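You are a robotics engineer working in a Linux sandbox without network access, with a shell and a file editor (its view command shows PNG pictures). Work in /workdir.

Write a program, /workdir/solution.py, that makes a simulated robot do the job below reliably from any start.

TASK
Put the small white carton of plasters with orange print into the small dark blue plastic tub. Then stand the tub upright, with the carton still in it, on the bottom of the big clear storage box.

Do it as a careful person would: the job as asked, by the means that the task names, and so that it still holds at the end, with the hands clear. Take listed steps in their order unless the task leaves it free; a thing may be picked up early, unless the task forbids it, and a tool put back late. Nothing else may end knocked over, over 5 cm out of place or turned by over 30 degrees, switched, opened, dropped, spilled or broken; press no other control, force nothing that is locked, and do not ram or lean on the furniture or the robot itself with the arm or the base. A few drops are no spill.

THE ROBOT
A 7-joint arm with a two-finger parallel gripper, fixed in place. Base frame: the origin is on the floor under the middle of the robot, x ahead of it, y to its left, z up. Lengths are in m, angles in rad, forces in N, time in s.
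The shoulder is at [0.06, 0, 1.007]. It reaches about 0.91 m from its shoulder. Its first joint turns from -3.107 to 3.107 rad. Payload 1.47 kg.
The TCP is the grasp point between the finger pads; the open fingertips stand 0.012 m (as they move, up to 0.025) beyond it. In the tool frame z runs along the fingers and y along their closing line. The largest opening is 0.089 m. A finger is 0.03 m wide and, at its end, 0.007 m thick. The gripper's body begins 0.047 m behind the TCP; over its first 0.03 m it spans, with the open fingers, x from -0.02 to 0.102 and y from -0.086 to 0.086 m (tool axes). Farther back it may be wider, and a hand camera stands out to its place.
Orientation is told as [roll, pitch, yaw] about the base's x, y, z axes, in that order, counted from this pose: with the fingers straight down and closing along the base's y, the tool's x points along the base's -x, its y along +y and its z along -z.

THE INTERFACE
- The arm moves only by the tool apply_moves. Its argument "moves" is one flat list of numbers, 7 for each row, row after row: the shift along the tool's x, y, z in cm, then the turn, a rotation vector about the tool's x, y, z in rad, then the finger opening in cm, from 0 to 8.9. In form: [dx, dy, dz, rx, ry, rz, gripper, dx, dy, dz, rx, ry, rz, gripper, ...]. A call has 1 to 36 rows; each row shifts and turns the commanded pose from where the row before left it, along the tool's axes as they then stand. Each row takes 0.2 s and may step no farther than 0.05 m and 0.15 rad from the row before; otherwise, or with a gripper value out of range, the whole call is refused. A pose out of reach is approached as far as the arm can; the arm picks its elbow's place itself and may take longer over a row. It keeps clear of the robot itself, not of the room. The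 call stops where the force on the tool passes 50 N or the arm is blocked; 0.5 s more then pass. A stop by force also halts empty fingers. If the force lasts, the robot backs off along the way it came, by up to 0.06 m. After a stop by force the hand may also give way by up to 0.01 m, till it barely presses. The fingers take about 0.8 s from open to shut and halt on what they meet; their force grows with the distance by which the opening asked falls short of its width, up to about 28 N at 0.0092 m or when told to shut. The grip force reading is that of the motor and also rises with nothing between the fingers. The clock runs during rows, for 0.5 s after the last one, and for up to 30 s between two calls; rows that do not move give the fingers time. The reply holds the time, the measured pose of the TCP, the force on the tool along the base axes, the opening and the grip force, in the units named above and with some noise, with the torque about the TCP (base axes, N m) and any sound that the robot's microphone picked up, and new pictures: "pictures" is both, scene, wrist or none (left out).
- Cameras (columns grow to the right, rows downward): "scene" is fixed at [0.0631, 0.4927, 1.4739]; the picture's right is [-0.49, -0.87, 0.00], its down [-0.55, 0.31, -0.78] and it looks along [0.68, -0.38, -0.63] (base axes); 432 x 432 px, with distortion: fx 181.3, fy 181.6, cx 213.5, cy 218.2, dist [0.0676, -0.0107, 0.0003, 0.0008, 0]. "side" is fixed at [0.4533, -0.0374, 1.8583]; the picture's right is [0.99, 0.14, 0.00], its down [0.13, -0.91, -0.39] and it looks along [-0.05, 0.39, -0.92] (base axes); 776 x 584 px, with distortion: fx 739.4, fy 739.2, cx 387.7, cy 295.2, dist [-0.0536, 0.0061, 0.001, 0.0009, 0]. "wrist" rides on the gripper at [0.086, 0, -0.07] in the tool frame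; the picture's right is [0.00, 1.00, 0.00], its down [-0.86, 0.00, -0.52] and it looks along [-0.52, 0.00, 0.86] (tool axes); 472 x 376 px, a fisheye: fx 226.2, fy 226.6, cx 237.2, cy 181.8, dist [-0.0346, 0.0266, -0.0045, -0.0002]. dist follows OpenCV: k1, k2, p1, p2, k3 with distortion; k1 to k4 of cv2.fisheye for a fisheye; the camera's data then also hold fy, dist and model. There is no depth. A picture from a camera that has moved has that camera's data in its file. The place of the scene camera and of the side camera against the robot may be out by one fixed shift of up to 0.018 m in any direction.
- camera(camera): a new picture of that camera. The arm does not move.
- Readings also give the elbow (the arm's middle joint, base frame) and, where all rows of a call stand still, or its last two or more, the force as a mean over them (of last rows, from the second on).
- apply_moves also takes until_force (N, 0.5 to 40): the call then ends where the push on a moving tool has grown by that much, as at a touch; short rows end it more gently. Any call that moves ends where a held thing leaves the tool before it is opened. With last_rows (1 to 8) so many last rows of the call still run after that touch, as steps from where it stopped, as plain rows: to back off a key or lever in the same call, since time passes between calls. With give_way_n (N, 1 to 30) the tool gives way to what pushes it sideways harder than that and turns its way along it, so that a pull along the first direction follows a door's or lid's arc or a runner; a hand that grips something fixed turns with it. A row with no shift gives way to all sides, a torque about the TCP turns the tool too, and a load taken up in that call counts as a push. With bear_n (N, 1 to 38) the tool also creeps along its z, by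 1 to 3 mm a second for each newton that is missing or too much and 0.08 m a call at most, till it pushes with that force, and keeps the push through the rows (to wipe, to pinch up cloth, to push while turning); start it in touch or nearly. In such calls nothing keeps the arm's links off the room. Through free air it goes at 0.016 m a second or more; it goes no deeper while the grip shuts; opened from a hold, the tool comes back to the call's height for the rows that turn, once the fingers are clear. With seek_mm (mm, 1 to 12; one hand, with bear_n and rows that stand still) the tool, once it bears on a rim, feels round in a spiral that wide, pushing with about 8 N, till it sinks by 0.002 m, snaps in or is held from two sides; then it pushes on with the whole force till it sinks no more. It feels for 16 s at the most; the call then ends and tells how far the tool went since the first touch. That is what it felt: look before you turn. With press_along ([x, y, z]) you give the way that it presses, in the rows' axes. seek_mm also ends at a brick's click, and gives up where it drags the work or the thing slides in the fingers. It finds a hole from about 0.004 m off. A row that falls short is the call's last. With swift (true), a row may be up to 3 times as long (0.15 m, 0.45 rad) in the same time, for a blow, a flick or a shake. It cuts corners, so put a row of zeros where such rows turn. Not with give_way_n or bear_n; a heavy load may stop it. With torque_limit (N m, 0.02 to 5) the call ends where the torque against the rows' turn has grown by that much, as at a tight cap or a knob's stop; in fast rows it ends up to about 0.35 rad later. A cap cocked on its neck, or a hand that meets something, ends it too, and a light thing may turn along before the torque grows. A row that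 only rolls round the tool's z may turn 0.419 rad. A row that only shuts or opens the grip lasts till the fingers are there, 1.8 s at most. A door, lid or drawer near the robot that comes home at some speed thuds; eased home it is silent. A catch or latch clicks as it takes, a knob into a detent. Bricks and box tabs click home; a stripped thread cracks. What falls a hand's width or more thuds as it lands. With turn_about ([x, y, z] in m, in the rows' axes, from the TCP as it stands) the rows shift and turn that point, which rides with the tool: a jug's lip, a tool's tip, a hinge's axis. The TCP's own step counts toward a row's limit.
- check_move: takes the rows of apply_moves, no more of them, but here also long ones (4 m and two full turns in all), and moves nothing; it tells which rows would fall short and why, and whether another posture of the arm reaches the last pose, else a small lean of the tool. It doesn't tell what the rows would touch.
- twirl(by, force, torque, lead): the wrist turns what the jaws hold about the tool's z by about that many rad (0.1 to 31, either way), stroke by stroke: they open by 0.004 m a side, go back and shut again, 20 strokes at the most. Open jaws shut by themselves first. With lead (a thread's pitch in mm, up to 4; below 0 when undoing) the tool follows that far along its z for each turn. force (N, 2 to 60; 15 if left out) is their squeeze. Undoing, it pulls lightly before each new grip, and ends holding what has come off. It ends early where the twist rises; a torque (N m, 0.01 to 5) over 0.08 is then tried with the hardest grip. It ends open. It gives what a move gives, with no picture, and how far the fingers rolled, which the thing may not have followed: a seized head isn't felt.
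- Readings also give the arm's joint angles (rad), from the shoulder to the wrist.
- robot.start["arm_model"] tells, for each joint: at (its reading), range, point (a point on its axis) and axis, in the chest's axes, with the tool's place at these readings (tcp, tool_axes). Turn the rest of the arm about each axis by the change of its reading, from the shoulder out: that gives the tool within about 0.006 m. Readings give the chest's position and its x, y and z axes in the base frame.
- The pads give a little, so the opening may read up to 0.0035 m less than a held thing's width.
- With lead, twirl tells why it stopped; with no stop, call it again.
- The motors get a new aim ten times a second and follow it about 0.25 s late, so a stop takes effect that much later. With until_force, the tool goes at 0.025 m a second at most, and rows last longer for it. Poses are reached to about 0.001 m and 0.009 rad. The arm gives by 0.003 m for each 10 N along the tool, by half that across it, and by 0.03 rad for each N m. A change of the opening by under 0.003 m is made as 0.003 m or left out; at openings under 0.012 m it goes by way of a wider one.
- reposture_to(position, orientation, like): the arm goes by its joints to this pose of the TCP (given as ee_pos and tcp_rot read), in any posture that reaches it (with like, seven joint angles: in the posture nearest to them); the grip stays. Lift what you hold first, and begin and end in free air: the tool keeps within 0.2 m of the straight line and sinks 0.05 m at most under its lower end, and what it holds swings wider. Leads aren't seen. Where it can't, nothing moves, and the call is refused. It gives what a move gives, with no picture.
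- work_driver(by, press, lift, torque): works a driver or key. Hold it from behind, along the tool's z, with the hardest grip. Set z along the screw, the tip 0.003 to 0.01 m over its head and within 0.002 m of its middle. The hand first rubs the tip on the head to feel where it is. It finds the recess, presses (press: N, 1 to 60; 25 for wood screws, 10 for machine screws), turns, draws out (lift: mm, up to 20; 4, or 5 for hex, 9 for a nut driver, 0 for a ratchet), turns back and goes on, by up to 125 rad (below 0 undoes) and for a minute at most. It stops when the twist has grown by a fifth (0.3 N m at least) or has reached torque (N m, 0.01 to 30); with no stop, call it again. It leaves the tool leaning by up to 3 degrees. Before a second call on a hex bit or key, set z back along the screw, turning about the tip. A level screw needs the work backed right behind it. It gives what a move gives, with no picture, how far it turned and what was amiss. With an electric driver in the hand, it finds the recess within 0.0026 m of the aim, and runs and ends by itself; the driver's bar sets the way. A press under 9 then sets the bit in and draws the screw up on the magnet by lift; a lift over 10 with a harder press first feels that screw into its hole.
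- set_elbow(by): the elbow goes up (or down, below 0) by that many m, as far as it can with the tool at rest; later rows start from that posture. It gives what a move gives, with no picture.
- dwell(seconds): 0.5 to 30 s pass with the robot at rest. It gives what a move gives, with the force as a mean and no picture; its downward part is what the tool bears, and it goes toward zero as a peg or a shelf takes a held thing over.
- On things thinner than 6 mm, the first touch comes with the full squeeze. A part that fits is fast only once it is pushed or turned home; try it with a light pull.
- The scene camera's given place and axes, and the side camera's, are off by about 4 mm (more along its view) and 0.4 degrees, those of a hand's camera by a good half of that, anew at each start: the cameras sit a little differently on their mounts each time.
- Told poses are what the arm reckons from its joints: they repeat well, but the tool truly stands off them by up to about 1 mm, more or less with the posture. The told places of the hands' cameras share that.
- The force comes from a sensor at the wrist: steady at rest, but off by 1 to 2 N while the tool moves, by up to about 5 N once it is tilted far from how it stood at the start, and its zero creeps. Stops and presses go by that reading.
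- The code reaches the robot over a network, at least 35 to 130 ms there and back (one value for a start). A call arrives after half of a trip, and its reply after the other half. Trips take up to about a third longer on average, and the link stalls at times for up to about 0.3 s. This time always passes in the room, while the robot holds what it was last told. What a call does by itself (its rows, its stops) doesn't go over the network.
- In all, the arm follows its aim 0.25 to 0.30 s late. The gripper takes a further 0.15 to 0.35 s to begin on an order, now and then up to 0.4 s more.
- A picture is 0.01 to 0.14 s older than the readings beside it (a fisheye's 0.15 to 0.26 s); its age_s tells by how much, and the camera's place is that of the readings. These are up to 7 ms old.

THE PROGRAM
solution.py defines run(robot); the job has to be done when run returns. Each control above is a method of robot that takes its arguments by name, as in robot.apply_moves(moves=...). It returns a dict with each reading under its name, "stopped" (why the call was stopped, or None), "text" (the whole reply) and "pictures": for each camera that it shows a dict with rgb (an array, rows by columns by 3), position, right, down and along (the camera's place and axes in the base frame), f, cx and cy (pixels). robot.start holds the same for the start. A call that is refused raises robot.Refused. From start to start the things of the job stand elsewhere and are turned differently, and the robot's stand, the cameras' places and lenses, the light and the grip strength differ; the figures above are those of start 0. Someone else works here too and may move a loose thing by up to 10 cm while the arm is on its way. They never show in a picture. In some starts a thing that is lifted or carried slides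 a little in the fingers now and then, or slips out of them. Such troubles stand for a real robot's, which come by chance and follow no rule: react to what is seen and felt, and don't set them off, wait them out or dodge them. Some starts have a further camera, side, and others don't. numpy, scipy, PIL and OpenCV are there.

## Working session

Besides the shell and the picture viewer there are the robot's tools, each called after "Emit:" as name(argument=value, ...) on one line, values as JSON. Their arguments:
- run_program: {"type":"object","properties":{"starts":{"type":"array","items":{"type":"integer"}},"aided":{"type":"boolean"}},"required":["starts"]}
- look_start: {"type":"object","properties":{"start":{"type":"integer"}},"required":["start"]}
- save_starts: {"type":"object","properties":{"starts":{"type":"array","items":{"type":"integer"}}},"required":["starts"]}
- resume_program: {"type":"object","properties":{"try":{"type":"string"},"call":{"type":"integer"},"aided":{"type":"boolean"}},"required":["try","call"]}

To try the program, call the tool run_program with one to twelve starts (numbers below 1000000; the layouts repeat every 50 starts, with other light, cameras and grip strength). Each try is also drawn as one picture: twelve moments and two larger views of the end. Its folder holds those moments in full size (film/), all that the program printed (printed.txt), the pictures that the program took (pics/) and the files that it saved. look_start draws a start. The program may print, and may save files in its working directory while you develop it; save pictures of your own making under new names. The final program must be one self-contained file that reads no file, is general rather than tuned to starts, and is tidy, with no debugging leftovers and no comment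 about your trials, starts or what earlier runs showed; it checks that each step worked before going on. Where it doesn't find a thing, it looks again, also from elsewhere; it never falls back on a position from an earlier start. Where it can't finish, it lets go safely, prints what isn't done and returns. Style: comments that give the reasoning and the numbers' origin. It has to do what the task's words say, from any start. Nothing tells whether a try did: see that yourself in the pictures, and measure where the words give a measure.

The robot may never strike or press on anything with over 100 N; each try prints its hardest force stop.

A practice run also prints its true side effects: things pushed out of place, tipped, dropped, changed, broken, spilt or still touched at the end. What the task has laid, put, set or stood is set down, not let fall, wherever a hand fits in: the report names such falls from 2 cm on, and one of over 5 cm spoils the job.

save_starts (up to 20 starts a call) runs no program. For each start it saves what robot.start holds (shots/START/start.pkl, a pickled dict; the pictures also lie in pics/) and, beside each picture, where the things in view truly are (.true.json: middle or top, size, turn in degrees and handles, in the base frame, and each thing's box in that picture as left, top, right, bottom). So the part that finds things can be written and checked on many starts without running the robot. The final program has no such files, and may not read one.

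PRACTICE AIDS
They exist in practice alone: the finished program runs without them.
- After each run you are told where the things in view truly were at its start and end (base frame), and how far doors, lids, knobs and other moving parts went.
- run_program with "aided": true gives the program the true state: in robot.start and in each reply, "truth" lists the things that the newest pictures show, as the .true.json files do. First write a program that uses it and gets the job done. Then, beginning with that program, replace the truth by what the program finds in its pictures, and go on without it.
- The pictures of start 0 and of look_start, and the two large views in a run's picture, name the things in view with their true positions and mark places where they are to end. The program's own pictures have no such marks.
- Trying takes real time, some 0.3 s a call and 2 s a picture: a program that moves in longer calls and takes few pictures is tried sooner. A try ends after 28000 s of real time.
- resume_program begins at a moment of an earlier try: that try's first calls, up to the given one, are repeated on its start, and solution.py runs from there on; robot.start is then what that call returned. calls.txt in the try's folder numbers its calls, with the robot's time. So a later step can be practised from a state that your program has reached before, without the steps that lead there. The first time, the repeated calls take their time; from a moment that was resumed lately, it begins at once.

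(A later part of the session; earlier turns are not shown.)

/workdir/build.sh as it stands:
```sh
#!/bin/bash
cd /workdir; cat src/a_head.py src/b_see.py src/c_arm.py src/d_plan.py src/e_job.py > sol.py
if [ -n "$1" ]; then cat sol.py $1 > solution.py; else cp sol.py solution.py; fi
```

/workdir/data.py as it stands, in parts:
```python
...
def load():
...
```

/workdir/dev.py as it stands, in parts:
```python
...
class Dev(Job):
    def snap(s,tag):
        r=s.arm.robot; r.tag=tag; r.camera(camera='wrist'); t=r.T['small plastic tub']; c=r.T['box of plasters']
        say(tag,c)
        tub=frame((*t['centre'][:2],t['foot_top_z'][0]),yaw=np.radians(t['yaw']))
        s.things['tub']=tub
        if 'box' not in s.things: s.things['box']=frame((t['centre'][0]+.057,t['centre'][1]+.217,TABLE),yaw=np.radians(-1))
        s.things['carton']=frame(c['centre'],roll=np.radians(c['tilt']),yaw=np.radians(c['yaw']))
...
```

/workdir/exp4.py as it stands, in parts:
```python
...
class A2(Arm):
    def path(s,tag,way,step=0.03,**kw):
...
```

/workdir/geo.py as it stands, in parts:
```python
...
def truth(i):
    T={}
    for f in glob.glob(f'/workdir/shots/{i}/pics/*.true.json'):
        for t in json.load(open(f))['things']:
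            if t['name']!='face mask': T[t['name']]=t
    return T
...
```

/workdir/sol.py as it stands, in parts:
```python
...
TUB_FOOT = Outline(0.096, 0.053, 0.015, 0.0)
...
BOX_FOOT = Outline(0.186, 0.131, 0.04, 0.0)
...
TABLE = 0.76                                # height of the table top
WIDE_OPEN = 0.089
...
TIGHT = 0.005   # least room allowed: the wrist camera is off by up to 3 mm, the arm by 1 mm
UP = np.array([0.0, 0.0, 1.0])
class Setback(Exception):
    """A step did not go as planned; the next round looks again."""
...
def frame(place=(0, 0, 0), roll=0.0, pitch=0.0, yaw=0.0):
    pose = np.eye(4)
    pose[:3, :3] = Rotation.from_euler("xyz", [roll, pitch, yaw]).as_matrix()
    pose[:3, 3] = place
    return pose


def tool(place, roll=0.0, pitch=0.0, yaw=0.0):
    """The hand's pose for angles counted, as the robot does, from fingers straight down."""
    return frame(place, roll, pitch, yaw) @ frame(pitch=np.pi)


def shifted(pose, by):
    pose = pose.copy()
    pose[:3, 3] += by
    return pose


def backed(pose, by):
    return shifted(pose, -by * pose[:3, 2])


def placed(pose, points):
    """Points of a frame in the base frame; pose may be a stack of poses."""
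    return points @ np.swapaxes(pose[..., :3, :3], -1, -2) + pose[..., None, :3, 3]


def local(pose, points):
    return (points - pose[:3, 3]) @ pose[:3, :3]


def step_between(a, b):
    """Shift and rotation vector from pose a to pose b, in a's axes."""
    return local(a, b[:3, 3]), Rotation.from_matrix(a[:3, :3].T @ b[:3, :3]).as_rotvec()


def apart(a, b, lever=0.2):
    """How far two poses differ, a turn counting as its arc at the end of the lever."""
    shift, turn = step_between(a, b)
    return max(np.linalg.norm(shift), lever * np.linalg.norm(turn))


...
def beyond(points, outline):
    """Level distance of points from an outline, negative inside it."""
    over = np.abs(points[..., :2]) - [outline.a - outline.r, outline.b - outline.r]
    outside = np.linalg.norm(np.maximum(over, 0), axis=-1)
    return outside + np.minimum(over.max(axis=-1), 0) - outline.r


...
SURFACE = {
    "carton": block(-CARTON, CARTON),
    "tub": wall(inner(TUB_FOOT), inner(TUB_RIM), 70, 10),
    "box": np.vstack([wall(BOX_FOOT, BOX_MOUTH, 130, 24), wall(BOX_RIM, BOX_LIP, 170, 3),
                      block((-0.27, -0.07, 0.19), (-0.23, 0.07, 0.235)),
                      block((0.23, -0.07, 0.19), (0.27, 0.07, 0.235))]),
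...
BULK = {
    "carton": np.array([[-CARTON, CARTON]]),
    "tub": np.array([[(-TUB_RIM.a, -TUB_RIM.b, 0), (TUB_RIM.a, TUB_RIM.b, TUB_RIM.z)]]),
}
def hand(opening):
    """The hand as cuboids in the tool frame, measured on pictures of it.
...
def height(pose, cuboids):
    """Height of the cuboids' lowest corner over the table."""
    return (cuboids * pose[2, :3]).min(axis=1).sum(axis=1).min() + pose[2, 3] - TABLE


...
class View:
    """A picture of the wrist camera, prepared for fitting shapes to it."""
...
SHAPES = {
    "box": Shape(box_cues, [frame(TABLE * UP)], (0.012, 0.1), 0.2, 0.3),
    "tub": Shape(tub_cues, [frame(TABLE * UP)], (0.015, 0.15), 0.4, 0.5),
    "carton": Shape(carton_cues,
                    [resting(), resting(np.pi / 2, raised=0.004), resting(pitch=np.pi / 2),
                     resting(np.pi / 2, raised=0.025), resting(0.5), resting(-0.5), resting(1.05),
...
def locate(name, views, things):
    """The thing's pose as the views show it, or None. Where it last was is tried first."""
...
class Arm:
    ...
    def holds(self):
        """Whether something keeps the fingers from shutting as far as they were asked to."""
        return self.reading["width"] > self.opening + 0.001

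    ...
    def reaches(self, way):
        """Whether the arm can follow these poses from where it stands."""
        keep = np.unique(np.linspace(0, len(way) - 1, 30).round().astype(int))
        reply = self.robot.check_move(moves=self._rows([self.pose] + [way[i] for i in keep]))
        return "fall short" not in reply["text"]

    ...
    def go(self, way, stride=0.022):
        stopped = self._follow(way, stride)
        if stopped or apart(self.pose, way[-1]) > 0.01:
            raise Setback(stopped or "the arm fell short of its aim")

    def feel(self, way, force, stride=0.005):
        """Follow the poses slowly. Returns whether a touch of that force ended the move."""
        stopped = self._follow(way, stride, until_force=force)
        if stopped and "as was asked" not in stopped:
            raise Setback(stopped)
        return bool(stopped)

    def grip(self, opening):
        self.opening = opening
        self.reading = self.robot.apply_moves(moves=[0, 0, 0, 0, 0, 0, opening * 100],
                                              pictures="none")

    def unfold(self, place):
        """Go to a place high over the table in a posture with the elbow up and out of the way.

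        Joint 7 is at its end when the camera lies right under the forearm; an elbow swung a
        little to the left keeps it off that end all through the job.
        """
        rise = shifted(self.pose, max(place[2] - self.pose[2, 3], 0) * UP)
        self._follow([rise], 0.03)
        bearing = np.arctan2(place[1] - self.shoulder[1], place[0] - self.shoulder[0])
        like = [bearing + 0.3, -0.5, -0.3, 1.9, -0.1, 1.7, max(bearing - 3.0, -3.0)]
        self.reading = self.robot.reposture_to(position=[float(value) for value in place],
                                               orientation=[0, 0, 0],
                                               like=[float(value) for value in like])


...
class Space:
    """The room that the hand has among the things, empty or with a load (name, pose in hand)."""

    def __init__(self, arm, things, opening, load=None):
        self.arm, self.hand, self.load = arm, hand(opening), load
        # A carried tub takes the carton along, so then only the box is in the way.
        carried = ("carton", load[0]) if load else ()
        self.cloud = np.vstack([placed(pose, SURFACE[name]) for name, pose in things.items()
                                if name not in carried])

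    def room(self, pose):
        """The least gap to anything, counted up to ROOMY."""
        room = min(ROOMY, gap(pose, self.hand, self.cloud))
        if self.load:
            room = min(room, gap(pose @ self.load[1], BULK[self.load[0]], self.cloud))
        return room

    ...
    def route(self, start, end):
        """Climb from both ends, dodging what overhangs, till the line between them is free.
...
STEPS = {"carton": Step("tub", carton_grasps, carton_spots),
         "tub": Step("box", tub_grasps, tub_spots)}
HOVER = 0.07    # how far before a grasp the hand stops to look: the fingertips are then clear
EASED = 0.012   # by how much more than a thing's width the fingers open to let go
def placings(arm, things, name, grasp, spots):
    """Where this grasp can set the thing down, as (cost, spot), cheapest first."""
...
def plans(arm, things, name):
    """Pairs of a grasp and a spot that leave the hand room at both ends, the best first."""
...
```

View /workdir/v/a.png

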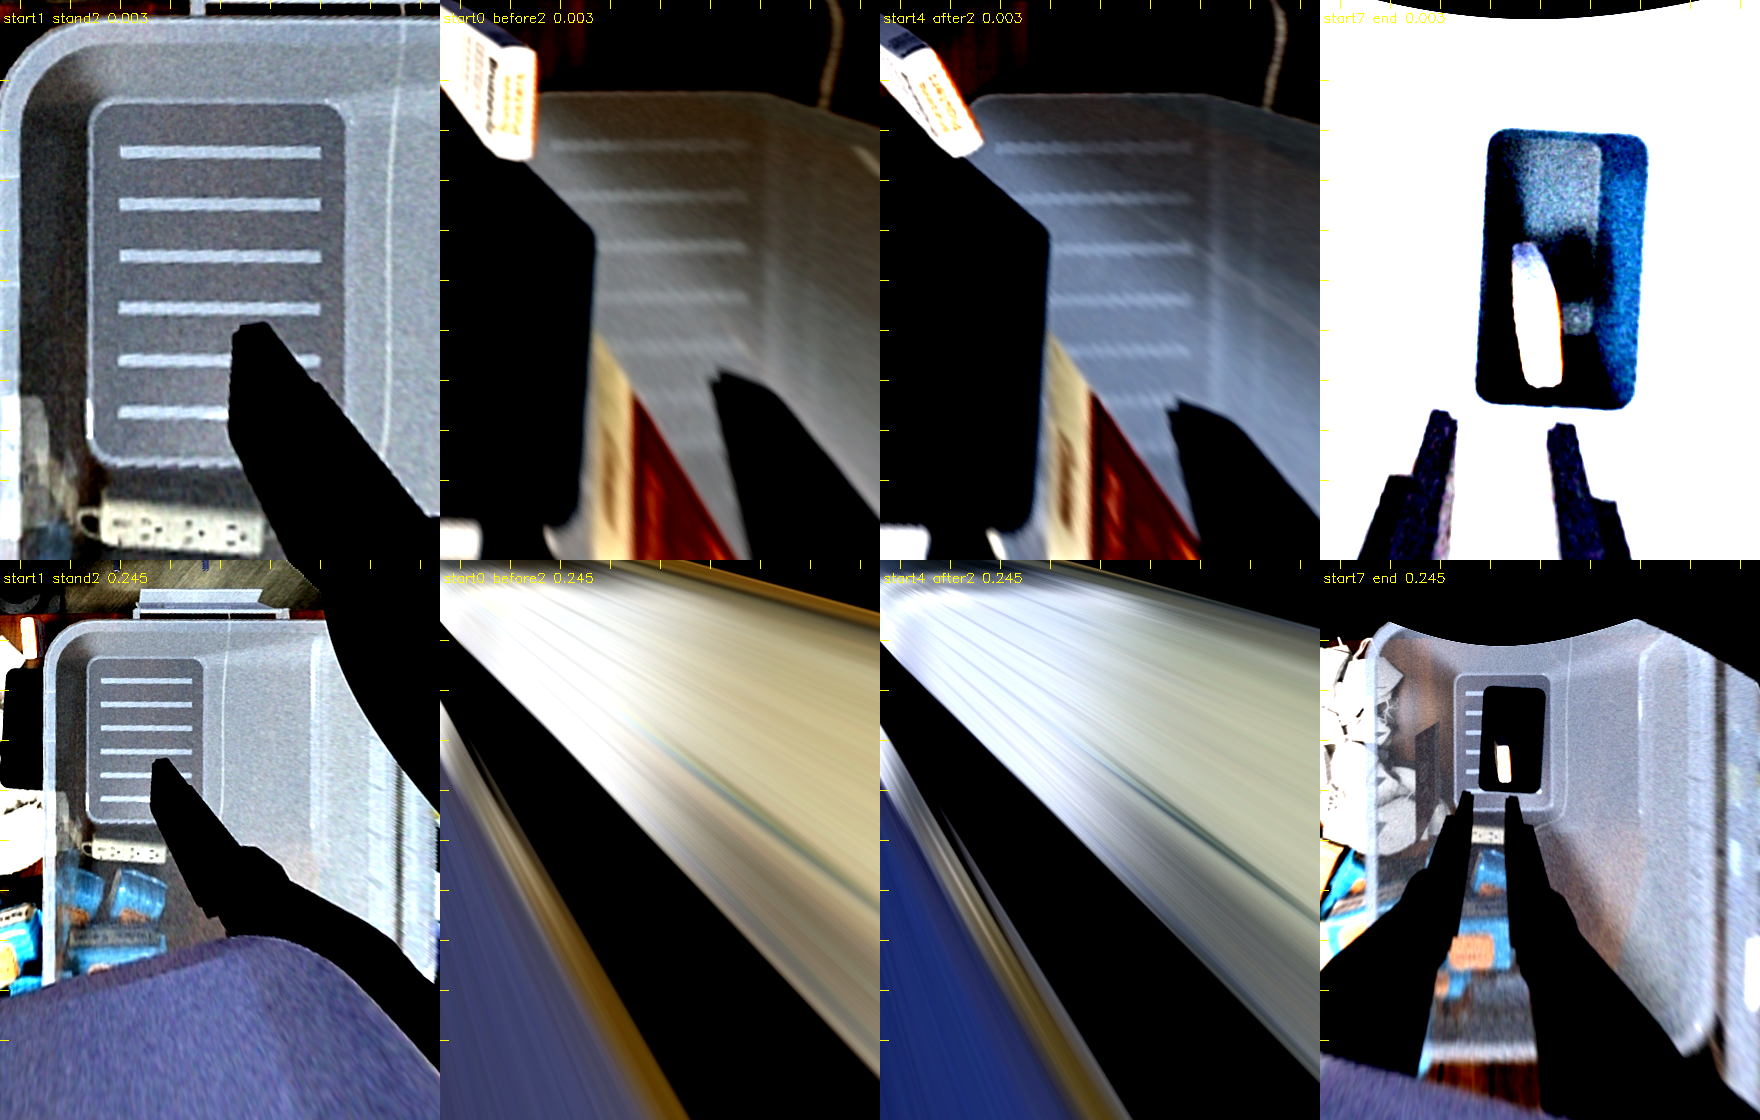

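```bash
cd /workdir && cp src/e_job.py v/e_job_old.py && cat > src/e_job.py <<'E'
# ------------------------------------------------------------------------------------ the job

BUMP = 6.0      # well over the force reading's 2 N of wander plus the tub's 1.3 N of weight
TOUCH = 2.5     # just over that wander, for setting down
ROUNDS = 9      # two steps and the last look, with twice as many to spare

# Poses to look from, all well over the box and its lid. The first three show the near part of
# the table from its right, its middle and its left; the others are for what these don't show.
LOOKOUTS = [tool((0.36, 0.06, TABLE + 0.36), roll=0.3, pitch=0.1, yaw=-0.15),
            tool((0.36, 0.24, TABLE + 0.39), pitch=0.1),
            tool((0.44, 0.40, TABLE + 0.39), pitch=0.3),
            tool((0.54, 0.18, TABLE + 0.38), pitch=0.35),
            tool((0.48, -0.05, TABLE + 0.38), pitch=0.2)]

# in_hand: the thing's pose in the tool frame. origin: the hand's pose when it took the thing.
Load = namedtuple("Load", "name in_hand origin")


class Job:
    def __init__(self, robot):
        self.arm = Arm(robot)
        self.things = {}    # the pose of each thing, as last seen or set down
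        self.load = None
        self.open_steps = list(STEPS)

    def move(self, way):
        """Briskly where the way is free; elsewhere slowly, ready to stop at a bump."""
        for free, part in groupby(way, self.space().free):
            if free:
                self.arm.go(list(part))
            elif self.arm.feel(list(part), BUMP):
                raise Setback("the hand bumped into something")

    def space(self):
        opening = max(self.arm.opening, self.arm.reading["width"])
        return Space(self.arm, self.things, opening, self.load)

    def go_above(self, goal):
        """Go to a free place above the goal, and return the way down from there."""
        there, down = self.space().route(self.arm.pose, goal)
        self.move(there[1:])
        return down

    def go_to(self, goal):
        self.move(self.go_above(goal)[1:])

    def look(self):
        riders = [(self.arm.pose, hand(self.arm.reading["width"]))]
        if self.load:
            riders.append((self.arm.pose @ self.load.in_hand, BULK[self.load.name]))
        return View(self.arm.picture(), riders)

    def find(self, name, views):
        """Look for the thing in the views. Returns whether it was found."""
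        pose = locate(name, views, self.things)
        if pose is not None:
            self.things[name] = pose
        return pose is not None

    def survey(self, names):
        """Find the things from three look-outs, or from more if need be."""
        views = []
        for lookout in LOOKOUTS:
            self.go_to(lookout)
            views.append(self.look())
            if len(views) >= 3:
                names = [name for name in names if not self.find(name, views)]
                if not names:
                    return
        raise Setback(f"the {names[0]} is not to be seen")

    def still_there(self, name):
        """Correct the thing's pose by a look from close by; if it has moved, find it anew."""
        before = self.things[name]
        if self.find(name, [self.look()]) and apart(before, self.things[name], 0.05) < 0.012:
            return True
        self.things[name] = before
        self.survey([other for other in SHAPES if not self.load or other == name])
        return False

    def choose(self, name):
        """The best grasp and spot for which the whole way has room and is in reach."""
        for grasp, spot in plans(self.arm, self.things, name):
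            take = self.things[name] @ grasp.pose
            leave = self.things[STEPS[name].into] @ spot @ grasp.pose
            empty = Space(self.arm, self.things, grasp.opening)
            loaded = Space(self.arm, self.things, grasp.width,
                           Load(name, np.linalg.inv(grasp.pose), take))
            try:
                come = sum(empty.route(self.arm.pose, backed(take, HOVER)), [])
                carry = sum(loaded.route(take, leave), [])
            except Setback:
                continue
            # Where the thing lies now it may touch something, so the first steps are let off.
            if min(map(loaded.room, carry[3:])) > TIGHT and self.arm.reaches(come + carry):
                return grasp, spot
        raise Setback(f"there is no room to take the {name}")

    def take(self, name):
        """Come up to the thing, see that it is still there, and shut the fingers on it."""
        for _ in range(3):
            grasp, spot = self.choose(name)
            self.arm.grip(grasp.opening)
            self.go_to(backed(self.things[name] @ grasp.pose, HOVER))
            if self.still_there(name):
                break
        else:
            raise Setback(f"the {name} doesn't stay where it is seen")
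        pose = self.things[name] @ grasp.pose
        if self.arm.feel([backed(pose, HOVER - 0.01), pose], BUMP):
            raise Setback(f"the fingers struck the {name}")
        # 11 mm short of its width gives the full squeeze; the pads then give by up to 3.5 mm.
        self.arm.grip(max(grasp.width - 0.011, 0))
        if not self.arm.holds() or abs(self.arm.reading["width"] - grasp.width) > 0.005:
            self.arm.grip(grasp.opening)
            raise Setback(f"the fingers missed the {name}")
        self.load = Load(name, np.linalg.inv(grasp.pose), pose)
        return grasp, spot

    def bring(self, name, grasp, spot):
        """Carry the thing to above its spot and see that the container is still there.

        Returns the way down.
        """
        into = STEPS[name].into
        for _ in range(3):
            before = self.things[into]
            down = self.go_above(before @ spot @ grasp.pose)
            if self.still_there(into):
                return [self.things[into] @ np.linalg.inv(before) @ pose for pose in down]
            options = placings(self.arm, self.things, name, grasp,
                               STEPS[name].spots(self.things[into]))
            if not options:
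                break
            spot = options[0][1]
        raise Setback(f"there is no spot for the {name} in the {into}")

    def set_down(self, down):
        """Follow the way down until the load rests, and let go. The load may have slid by up to
        2 cm, so that last stretch goes by touch; a touch any higher is not the floor."""
        end = down[-1]
        high = [pose for pose in down if pose[2, 3] > end[2, 3] + 0.02]
        if high and self.arm.feel(high, BUMP):
            raise Setback(f"the {self.load.name} met something on its way down")
        last = down[len(high):] + [shifted(end, -0.015 * UP)]
        if not self.arm.feel(last, TOUCH, stride=0.002):
            raise Setback(f"the {self.load.name} found no floor")
        self.let_go()

    def let_go(self):
        pose, things = self.arm.pose @ self.load.in_hand, self.things
        if self.load.name == "tub":
            things["carton"] = pose @ np.linalg.inv(things["tub"]) @ things["carton"]
        things[self.load.name], self.load = pose, None
        self.arm.grip(min(self.arm.reading["width"] + EASED, WIDE_OPEN))

    def put_back(self):
        """Empty the hand after a setback."""
        if self.load and self.arm.holds():
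            self.set_down(self.go_above(self.load.origin))
        self.load = None

    def is_in(self, name):
        """Whether the thing rests on the floor of its container; a tub has to stand upright."""
        pose, container = self.things[name], self.things[STEPS[name].into]
        foot = TUB_FOOT if name == "carton" else BOX_FOOT
        return (beyond(local(container, pose[:3, 3]), foot) < 0 and height(pose, BULK[name]) < 0.03
                and (name == "carton" or pose[2, 2] > np.cos(0.15)))

    def round(self):
        """Look, and do the first step that is open."""
        self.put_back()
        self.survey(list(SHAPES))
        self.open_steps = [name for name in STEPS if not self.is_in(name)]
        for name in self.open_steps[:1]:
            self.set_down(self.bring(name, *self.take(name)))

    def withdraw(self):
        """Lower what is still in the hand onto whatever is under it, and get the hand clear."""
        if self.load and self.arm.holds():
            self.arm.feel([shifted(self.arm.pose, (TABLE - self.arm.pose[2, 3]) * UP)], TOUCH)
            self.let_go()
        self.load = None
        self.go_to(LOOKOUTS[1])


def run(robot):
    job = Job(robot)

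    def attempt(action):
        try:
            action()
        except (Setback, robot.Refused) as setback:
            print(f"Setback: {setback}")

    attempt(lambda: job.arm.unfold(LOOKOUTS[1][:3, 3]))
    for _ in range(ROUNDS):
        attempt(job.round)
        if not job.open_steps:
            print("Done: the tub stands in the box with the carton in it.")
            return
    attempt(job.put_back)
    attempt(job.withdraw)
    for name in job.open_steps:
        print(f"Not done: the {name} was not seen in the {STEPS[name].into}.")
E
python3 - <<'E'
import re
p='/workdir/src/d_plan.py'; s=open(p).read()
s=s.replace('''among the things, empty or with a load (name, pose in hand)."""''','''among the things, empty or with a load."""''')
s=s.replace('carried = ("carton", load[0]) if load else ()','carried = ("carton", load.name) if load else ()')
s=s.replace('''        self.cloud = np.vstack([placed(pose, SURFACE[name]) for name, pose in things.items()
                                if name not in carried])''','''        self.cloud = np.vstack([np.zeros((0, 3))] + [placed(things[name], SURFACE[name])
                                                     for name in things if name not in carried])''')
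s=s.replace('pose @ self.load[1], BULK[self.load[0]]','pose @ self.load.in_hand, BULK[self.load.name]')
open(p,'w').write(s)
p='/workdir/src/c_arm.py'; s=open(p).read()
s=s.replace('''    def unfold(self, place):''','''    def picture(self):
        """A picture from the wrist. It may be 0.26 s old, so the arm first comes to rest."""
        self.reading = self.robot.dwell(seconds=0.5)
        return self.robot.camera(camera="wrist")["pictures"]["wrist"]

    def unfold(self, place):''')
open(p,'w').write(s)
E
cat > dev6.py <<'E'


import pickle,traceback,time
LOG=open('log.txt','w')
def say(*a): print(*a,file=LOG,flush=True)
def ang(T): return np.round(Rotation.from_matrix(T[:3,:3]@np.diag([-1,1,-1])).as_euler('xyz'),2)
class Spy:
    def __init__(s,r): s.r=r; s.start=r.start; s.Refused=r.Refused; s.T={}; s.pics=[]; s.tag=''; s.box=None
    def __getattr__(s,n):
        def f(**k):
            o=getattr(s.r,n)(**k)
            if n=='check_move': say('  check',o['text'][:150])
            elif n=='camera':
                s.T.update({t['name']:t for t in o.get('truth',[]) if t['name']!='face mask'})
                s.pics.append(dict(tag=s.tag,pic=o['pictures'][k['camera']],truth=dict(s.T),seen=[t['name'] for t in o.get('truth',[])],reading={a:b for a,b in s.last.items() if a not in('truth','pictures','text')}))
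            else:
                s.last=o
                if n!='dwell': say('  ',n,len(k.get('moves',[]))//7,k.get('until_force',''),o['time_s'],o['ee_pos'],o['tcp_rot'],o['ft_force'],o['width'],'q7',o['joint angles'][6],(o['stopped'] or '')[:40],'REACH' if 'reach' in o['text'] else '')
            return o
        return f
    def true(s,name):
        t=s.T.get('small plastic tub'); c=s.T.get('box of plasters')
        if t is None: return None
        if s.box is None: s.box=frame((t['centre'][0]+.057,t['centre'][1]+.217,TABLE),yaw=np.radians(-1))
        if name=='box': return s.box
        if name=='tub': return frame((*t['centre'][:2],t['foot_top_z'][0]),yaw=np.radians(t['yaw']))
        if c: return frame(c['centre'],roll=np.radians(c['tilt']),yaw=np.radians(c['yaw']))
def perr(name,P,T):
    if P is None or T is None: return 'none'
    syms=[frame(),frame(yaw=np.pi)]+([frame(roll=np.pi),frame(pitch=np.pi)] if name=='carton' else [])
    return '%4.0f %4.0f %4.0f %4.1f'%(*((P[:3,3]-T[:3,3])*1000),np.degrees(min(np.linalg.norm(step_between(P@s,T)[1]) for s in syms)))
USE_TRUTH=False; EXTRA=False; HOOK=None
_Job=Job
class Job(_Job):
    n=0; stage=''
    def look(s):
        r=s.arm.robot; s.k+=1; r.tag=s.stage+str(s.k-1); v=_Job.look(s)
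        r.pics[-1].update(load=s.load and tuple(s.load),things=dict(s.things),hand=s.arm.pose); return v
    def survey(s,names):
        s.stage='s%d_'%s.n; s.n+=1; s.k=0; _Job.survey(s,names)
        if EXTRA and s.n==1:
            for l in LOOKOUTS[3:]: s.go_to(l); s.look()
    def still_there(s,name):
        s.stage=('carry_' if s.load else 'near_')+name; s.k=0; return _Job.still_there(s,name)
    def find(s,name,views):
        T=s.arm.robot.true(name)
        if USE_TRUTH:
            if T is not None: s.things[name]=T
            return T is not None
        t=time.time(); ok=_Job.find(s,name,views)
        say('FIND',s.stage,name,len(views),ok,'%.2f'%locate.last[0],perr(name,locate.last[1],T),'%.0fs'%(time.time()-t)); return ok
    def choose(s,name):
        if HOOK: HOOK(s,name)
        t=time.time(); g,spot=_Job.choose(s,name); say('CHOSE',name,g.width,np.round(g.pose[:3,3],3),ang(s.things[name]@g.pose),np.round(spot[:2,3],3),ang(s.things[STEPS[name].into]@spot@g.pose),'t %.1f'%(time.time()-t)); return g,spot
    def round(s):
        try: _Job.round(s)
        except Exception as e: say('SETBACK',repr(e)); raise
    def topple(s,sg):
        C=s.things['carton']; n=C[:3,1]*np.sign(C[1,1])*sg; yaw=np.arctan2(-n[0]*sg,n[1]*sg)
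        s.arm.grip(0.0); a=tool(C[:3,3]+[0,0,0.062]-0.035*n,0,-0.45,yaw)
        s.go_to(a); s.arm.go([shifted(a,0.066*n)],0.008); s.arm.go([shifted(a,0.05*n+[-0.02,-0.01,0.03])]); s.arm.grip(0.03)
_run=run
def run(robot):
    r=Spy(robot)
    try: _run(r); say('END',r.T)
    except Exception: say(traceback.format_exc()); print(traceback.format_exc()[-300:])
    finally: pickle.dump(r.pics,open('pics.pkl','wb'))
E
(cat dev6.py; echo 'USE_TRUTH=True; EXTRA=True') > dev.py; ./build.sh dev.py; python3 -c "import sol"; grep -n "load\[" sol.py; awk 'length>100' sol.py
python3 - <<'E'
import sys; sys.path.insert(0,'/workdir')
from geo import *
for i in range(30):
    T={t['name']:t for t in truth(i)}
    t=T['small plastic tub']; c=T.get('box of plasters',{})
    print(i,np.round(t['centre'][:2],2),np.round(np.subtract(c['centre'][:2],t['centre'][:2]),3),c['yaw'],end=' | ')
E
```

```text
Traceback (most recent call last):
  File "<stdin>", line 4, in <module>
TypeError: string indices must be integers, not 'str'
```

```bash
cd /workdir && tail -n 14 geo.py; python3 - <<'E'
import sys; sys.path.insert(0,'/workdir')
from geo import *
for i in range(30):
    T=truth(i)
    t=T['small plastic tub']; c=T.get('box of plasters',{})
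    print(i,np.round(t['centre'][:2],2),np.round(np.subtract(c['centre'][:2],t['centre'][:2]),3),c['yaw'],end=' | ')
E
```

```text
    rows.append(cur); W=max(sum(i.shape[1] for i in r) for r in rows); out=[]
    for r in rows:
        M=np.zeros((max(i.shape[0] for i in r),W,3),np.uint8);x=0
        for i in r: M[:i.shape[0],x:x+i.shape[1]]=i;x+=i.shape[1]
        out.append(M)
    return np.vstack(out)
import json,glob
def truth(i):
    T={}
    for f in glob.glob(f'/workdir/shots/{i}/pics/*.true.json'):
        for t in json.load(open(f))['things']:
            if t['name']!='face mask': T[t['name']]=t
    return T
def shot(i): return pickle.load(open(f'/workdir/shots/{i}/start.pkl','rb'))
0 [0.54 0.28] [-0.193  0.006] 177.0 | 1 [0.49 0.28] [-0.162 -0.01 ] -175.0 | 2 [0.54 0.23] [-0.173 -0.015] 172.0 | 3 [0.54 0.23] [-0.178 -0.021] -9.0 | 4 [0.49 0.23] [-0.181 -0.006] -150.0 | 5 [0.49 0.28] [-0.18  -0.001] -177.0 | 6 [0.44 0.28] [-0.178  0.004] 4.0 | 7 [0.49 0.23] [-0.197  0.   ] 177.0 | 8 [0.44 0.23] [-0.181 -0.022] -11.0 | 9 [0.49 0.23] [-0.163 -0.013] -176.0 | 10 [0.49 0.23] [-0.188  0.001] -177.0 | 11 [0.54 0.23] [-0.185 -0.02 ] 171.0 | 12 [0.49 0.23] [-0.178 -0.011] -36.0 | 13 [0.44 0.23] [-0.196  0.004] -4.0 | 14 [0.54 0.23] [-0.166 -0.026] 175.0 | 15 [0.44 0.28] [-0.185 -0.024] 4.0 | 16 [0.44 0.23] [-0.198 -0.012] 171.0 | 17 [0.54 0.23] [-0.169 -0.022] 166.0 | 18 [0.44 0.28] [-0.18  0.  ] 7.0 | 19 [0.44 0.28] [-0.165  0.003] 0.0 | 20 [0.49 0.28] [-0.181  0.003] -170.0 | 21 [0.54 0.28] [-0.191 -0.005] 174.0 | 22 [0.54 0.23] [-0.195 -0.01 ] -8.0 | 23 [0.49 0.23] [-0.17  -0.021] 0.0 | 24 [0.54 0.23] [-0.165  0.003] 0.0 | 25 [0.44 0.18] [-0.165  0.003] 0.0 | 26 [0.49 0.18] [-0.165  0.003] 0.0 | 27 [0.49 0.28] [-0.165  0.003] 0.0 | 28 [0.44 0.23] [-0.165  0.003] 0.0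 | 29 [0.49 0.23] [-0.165  0.003] 0.0 | 
```

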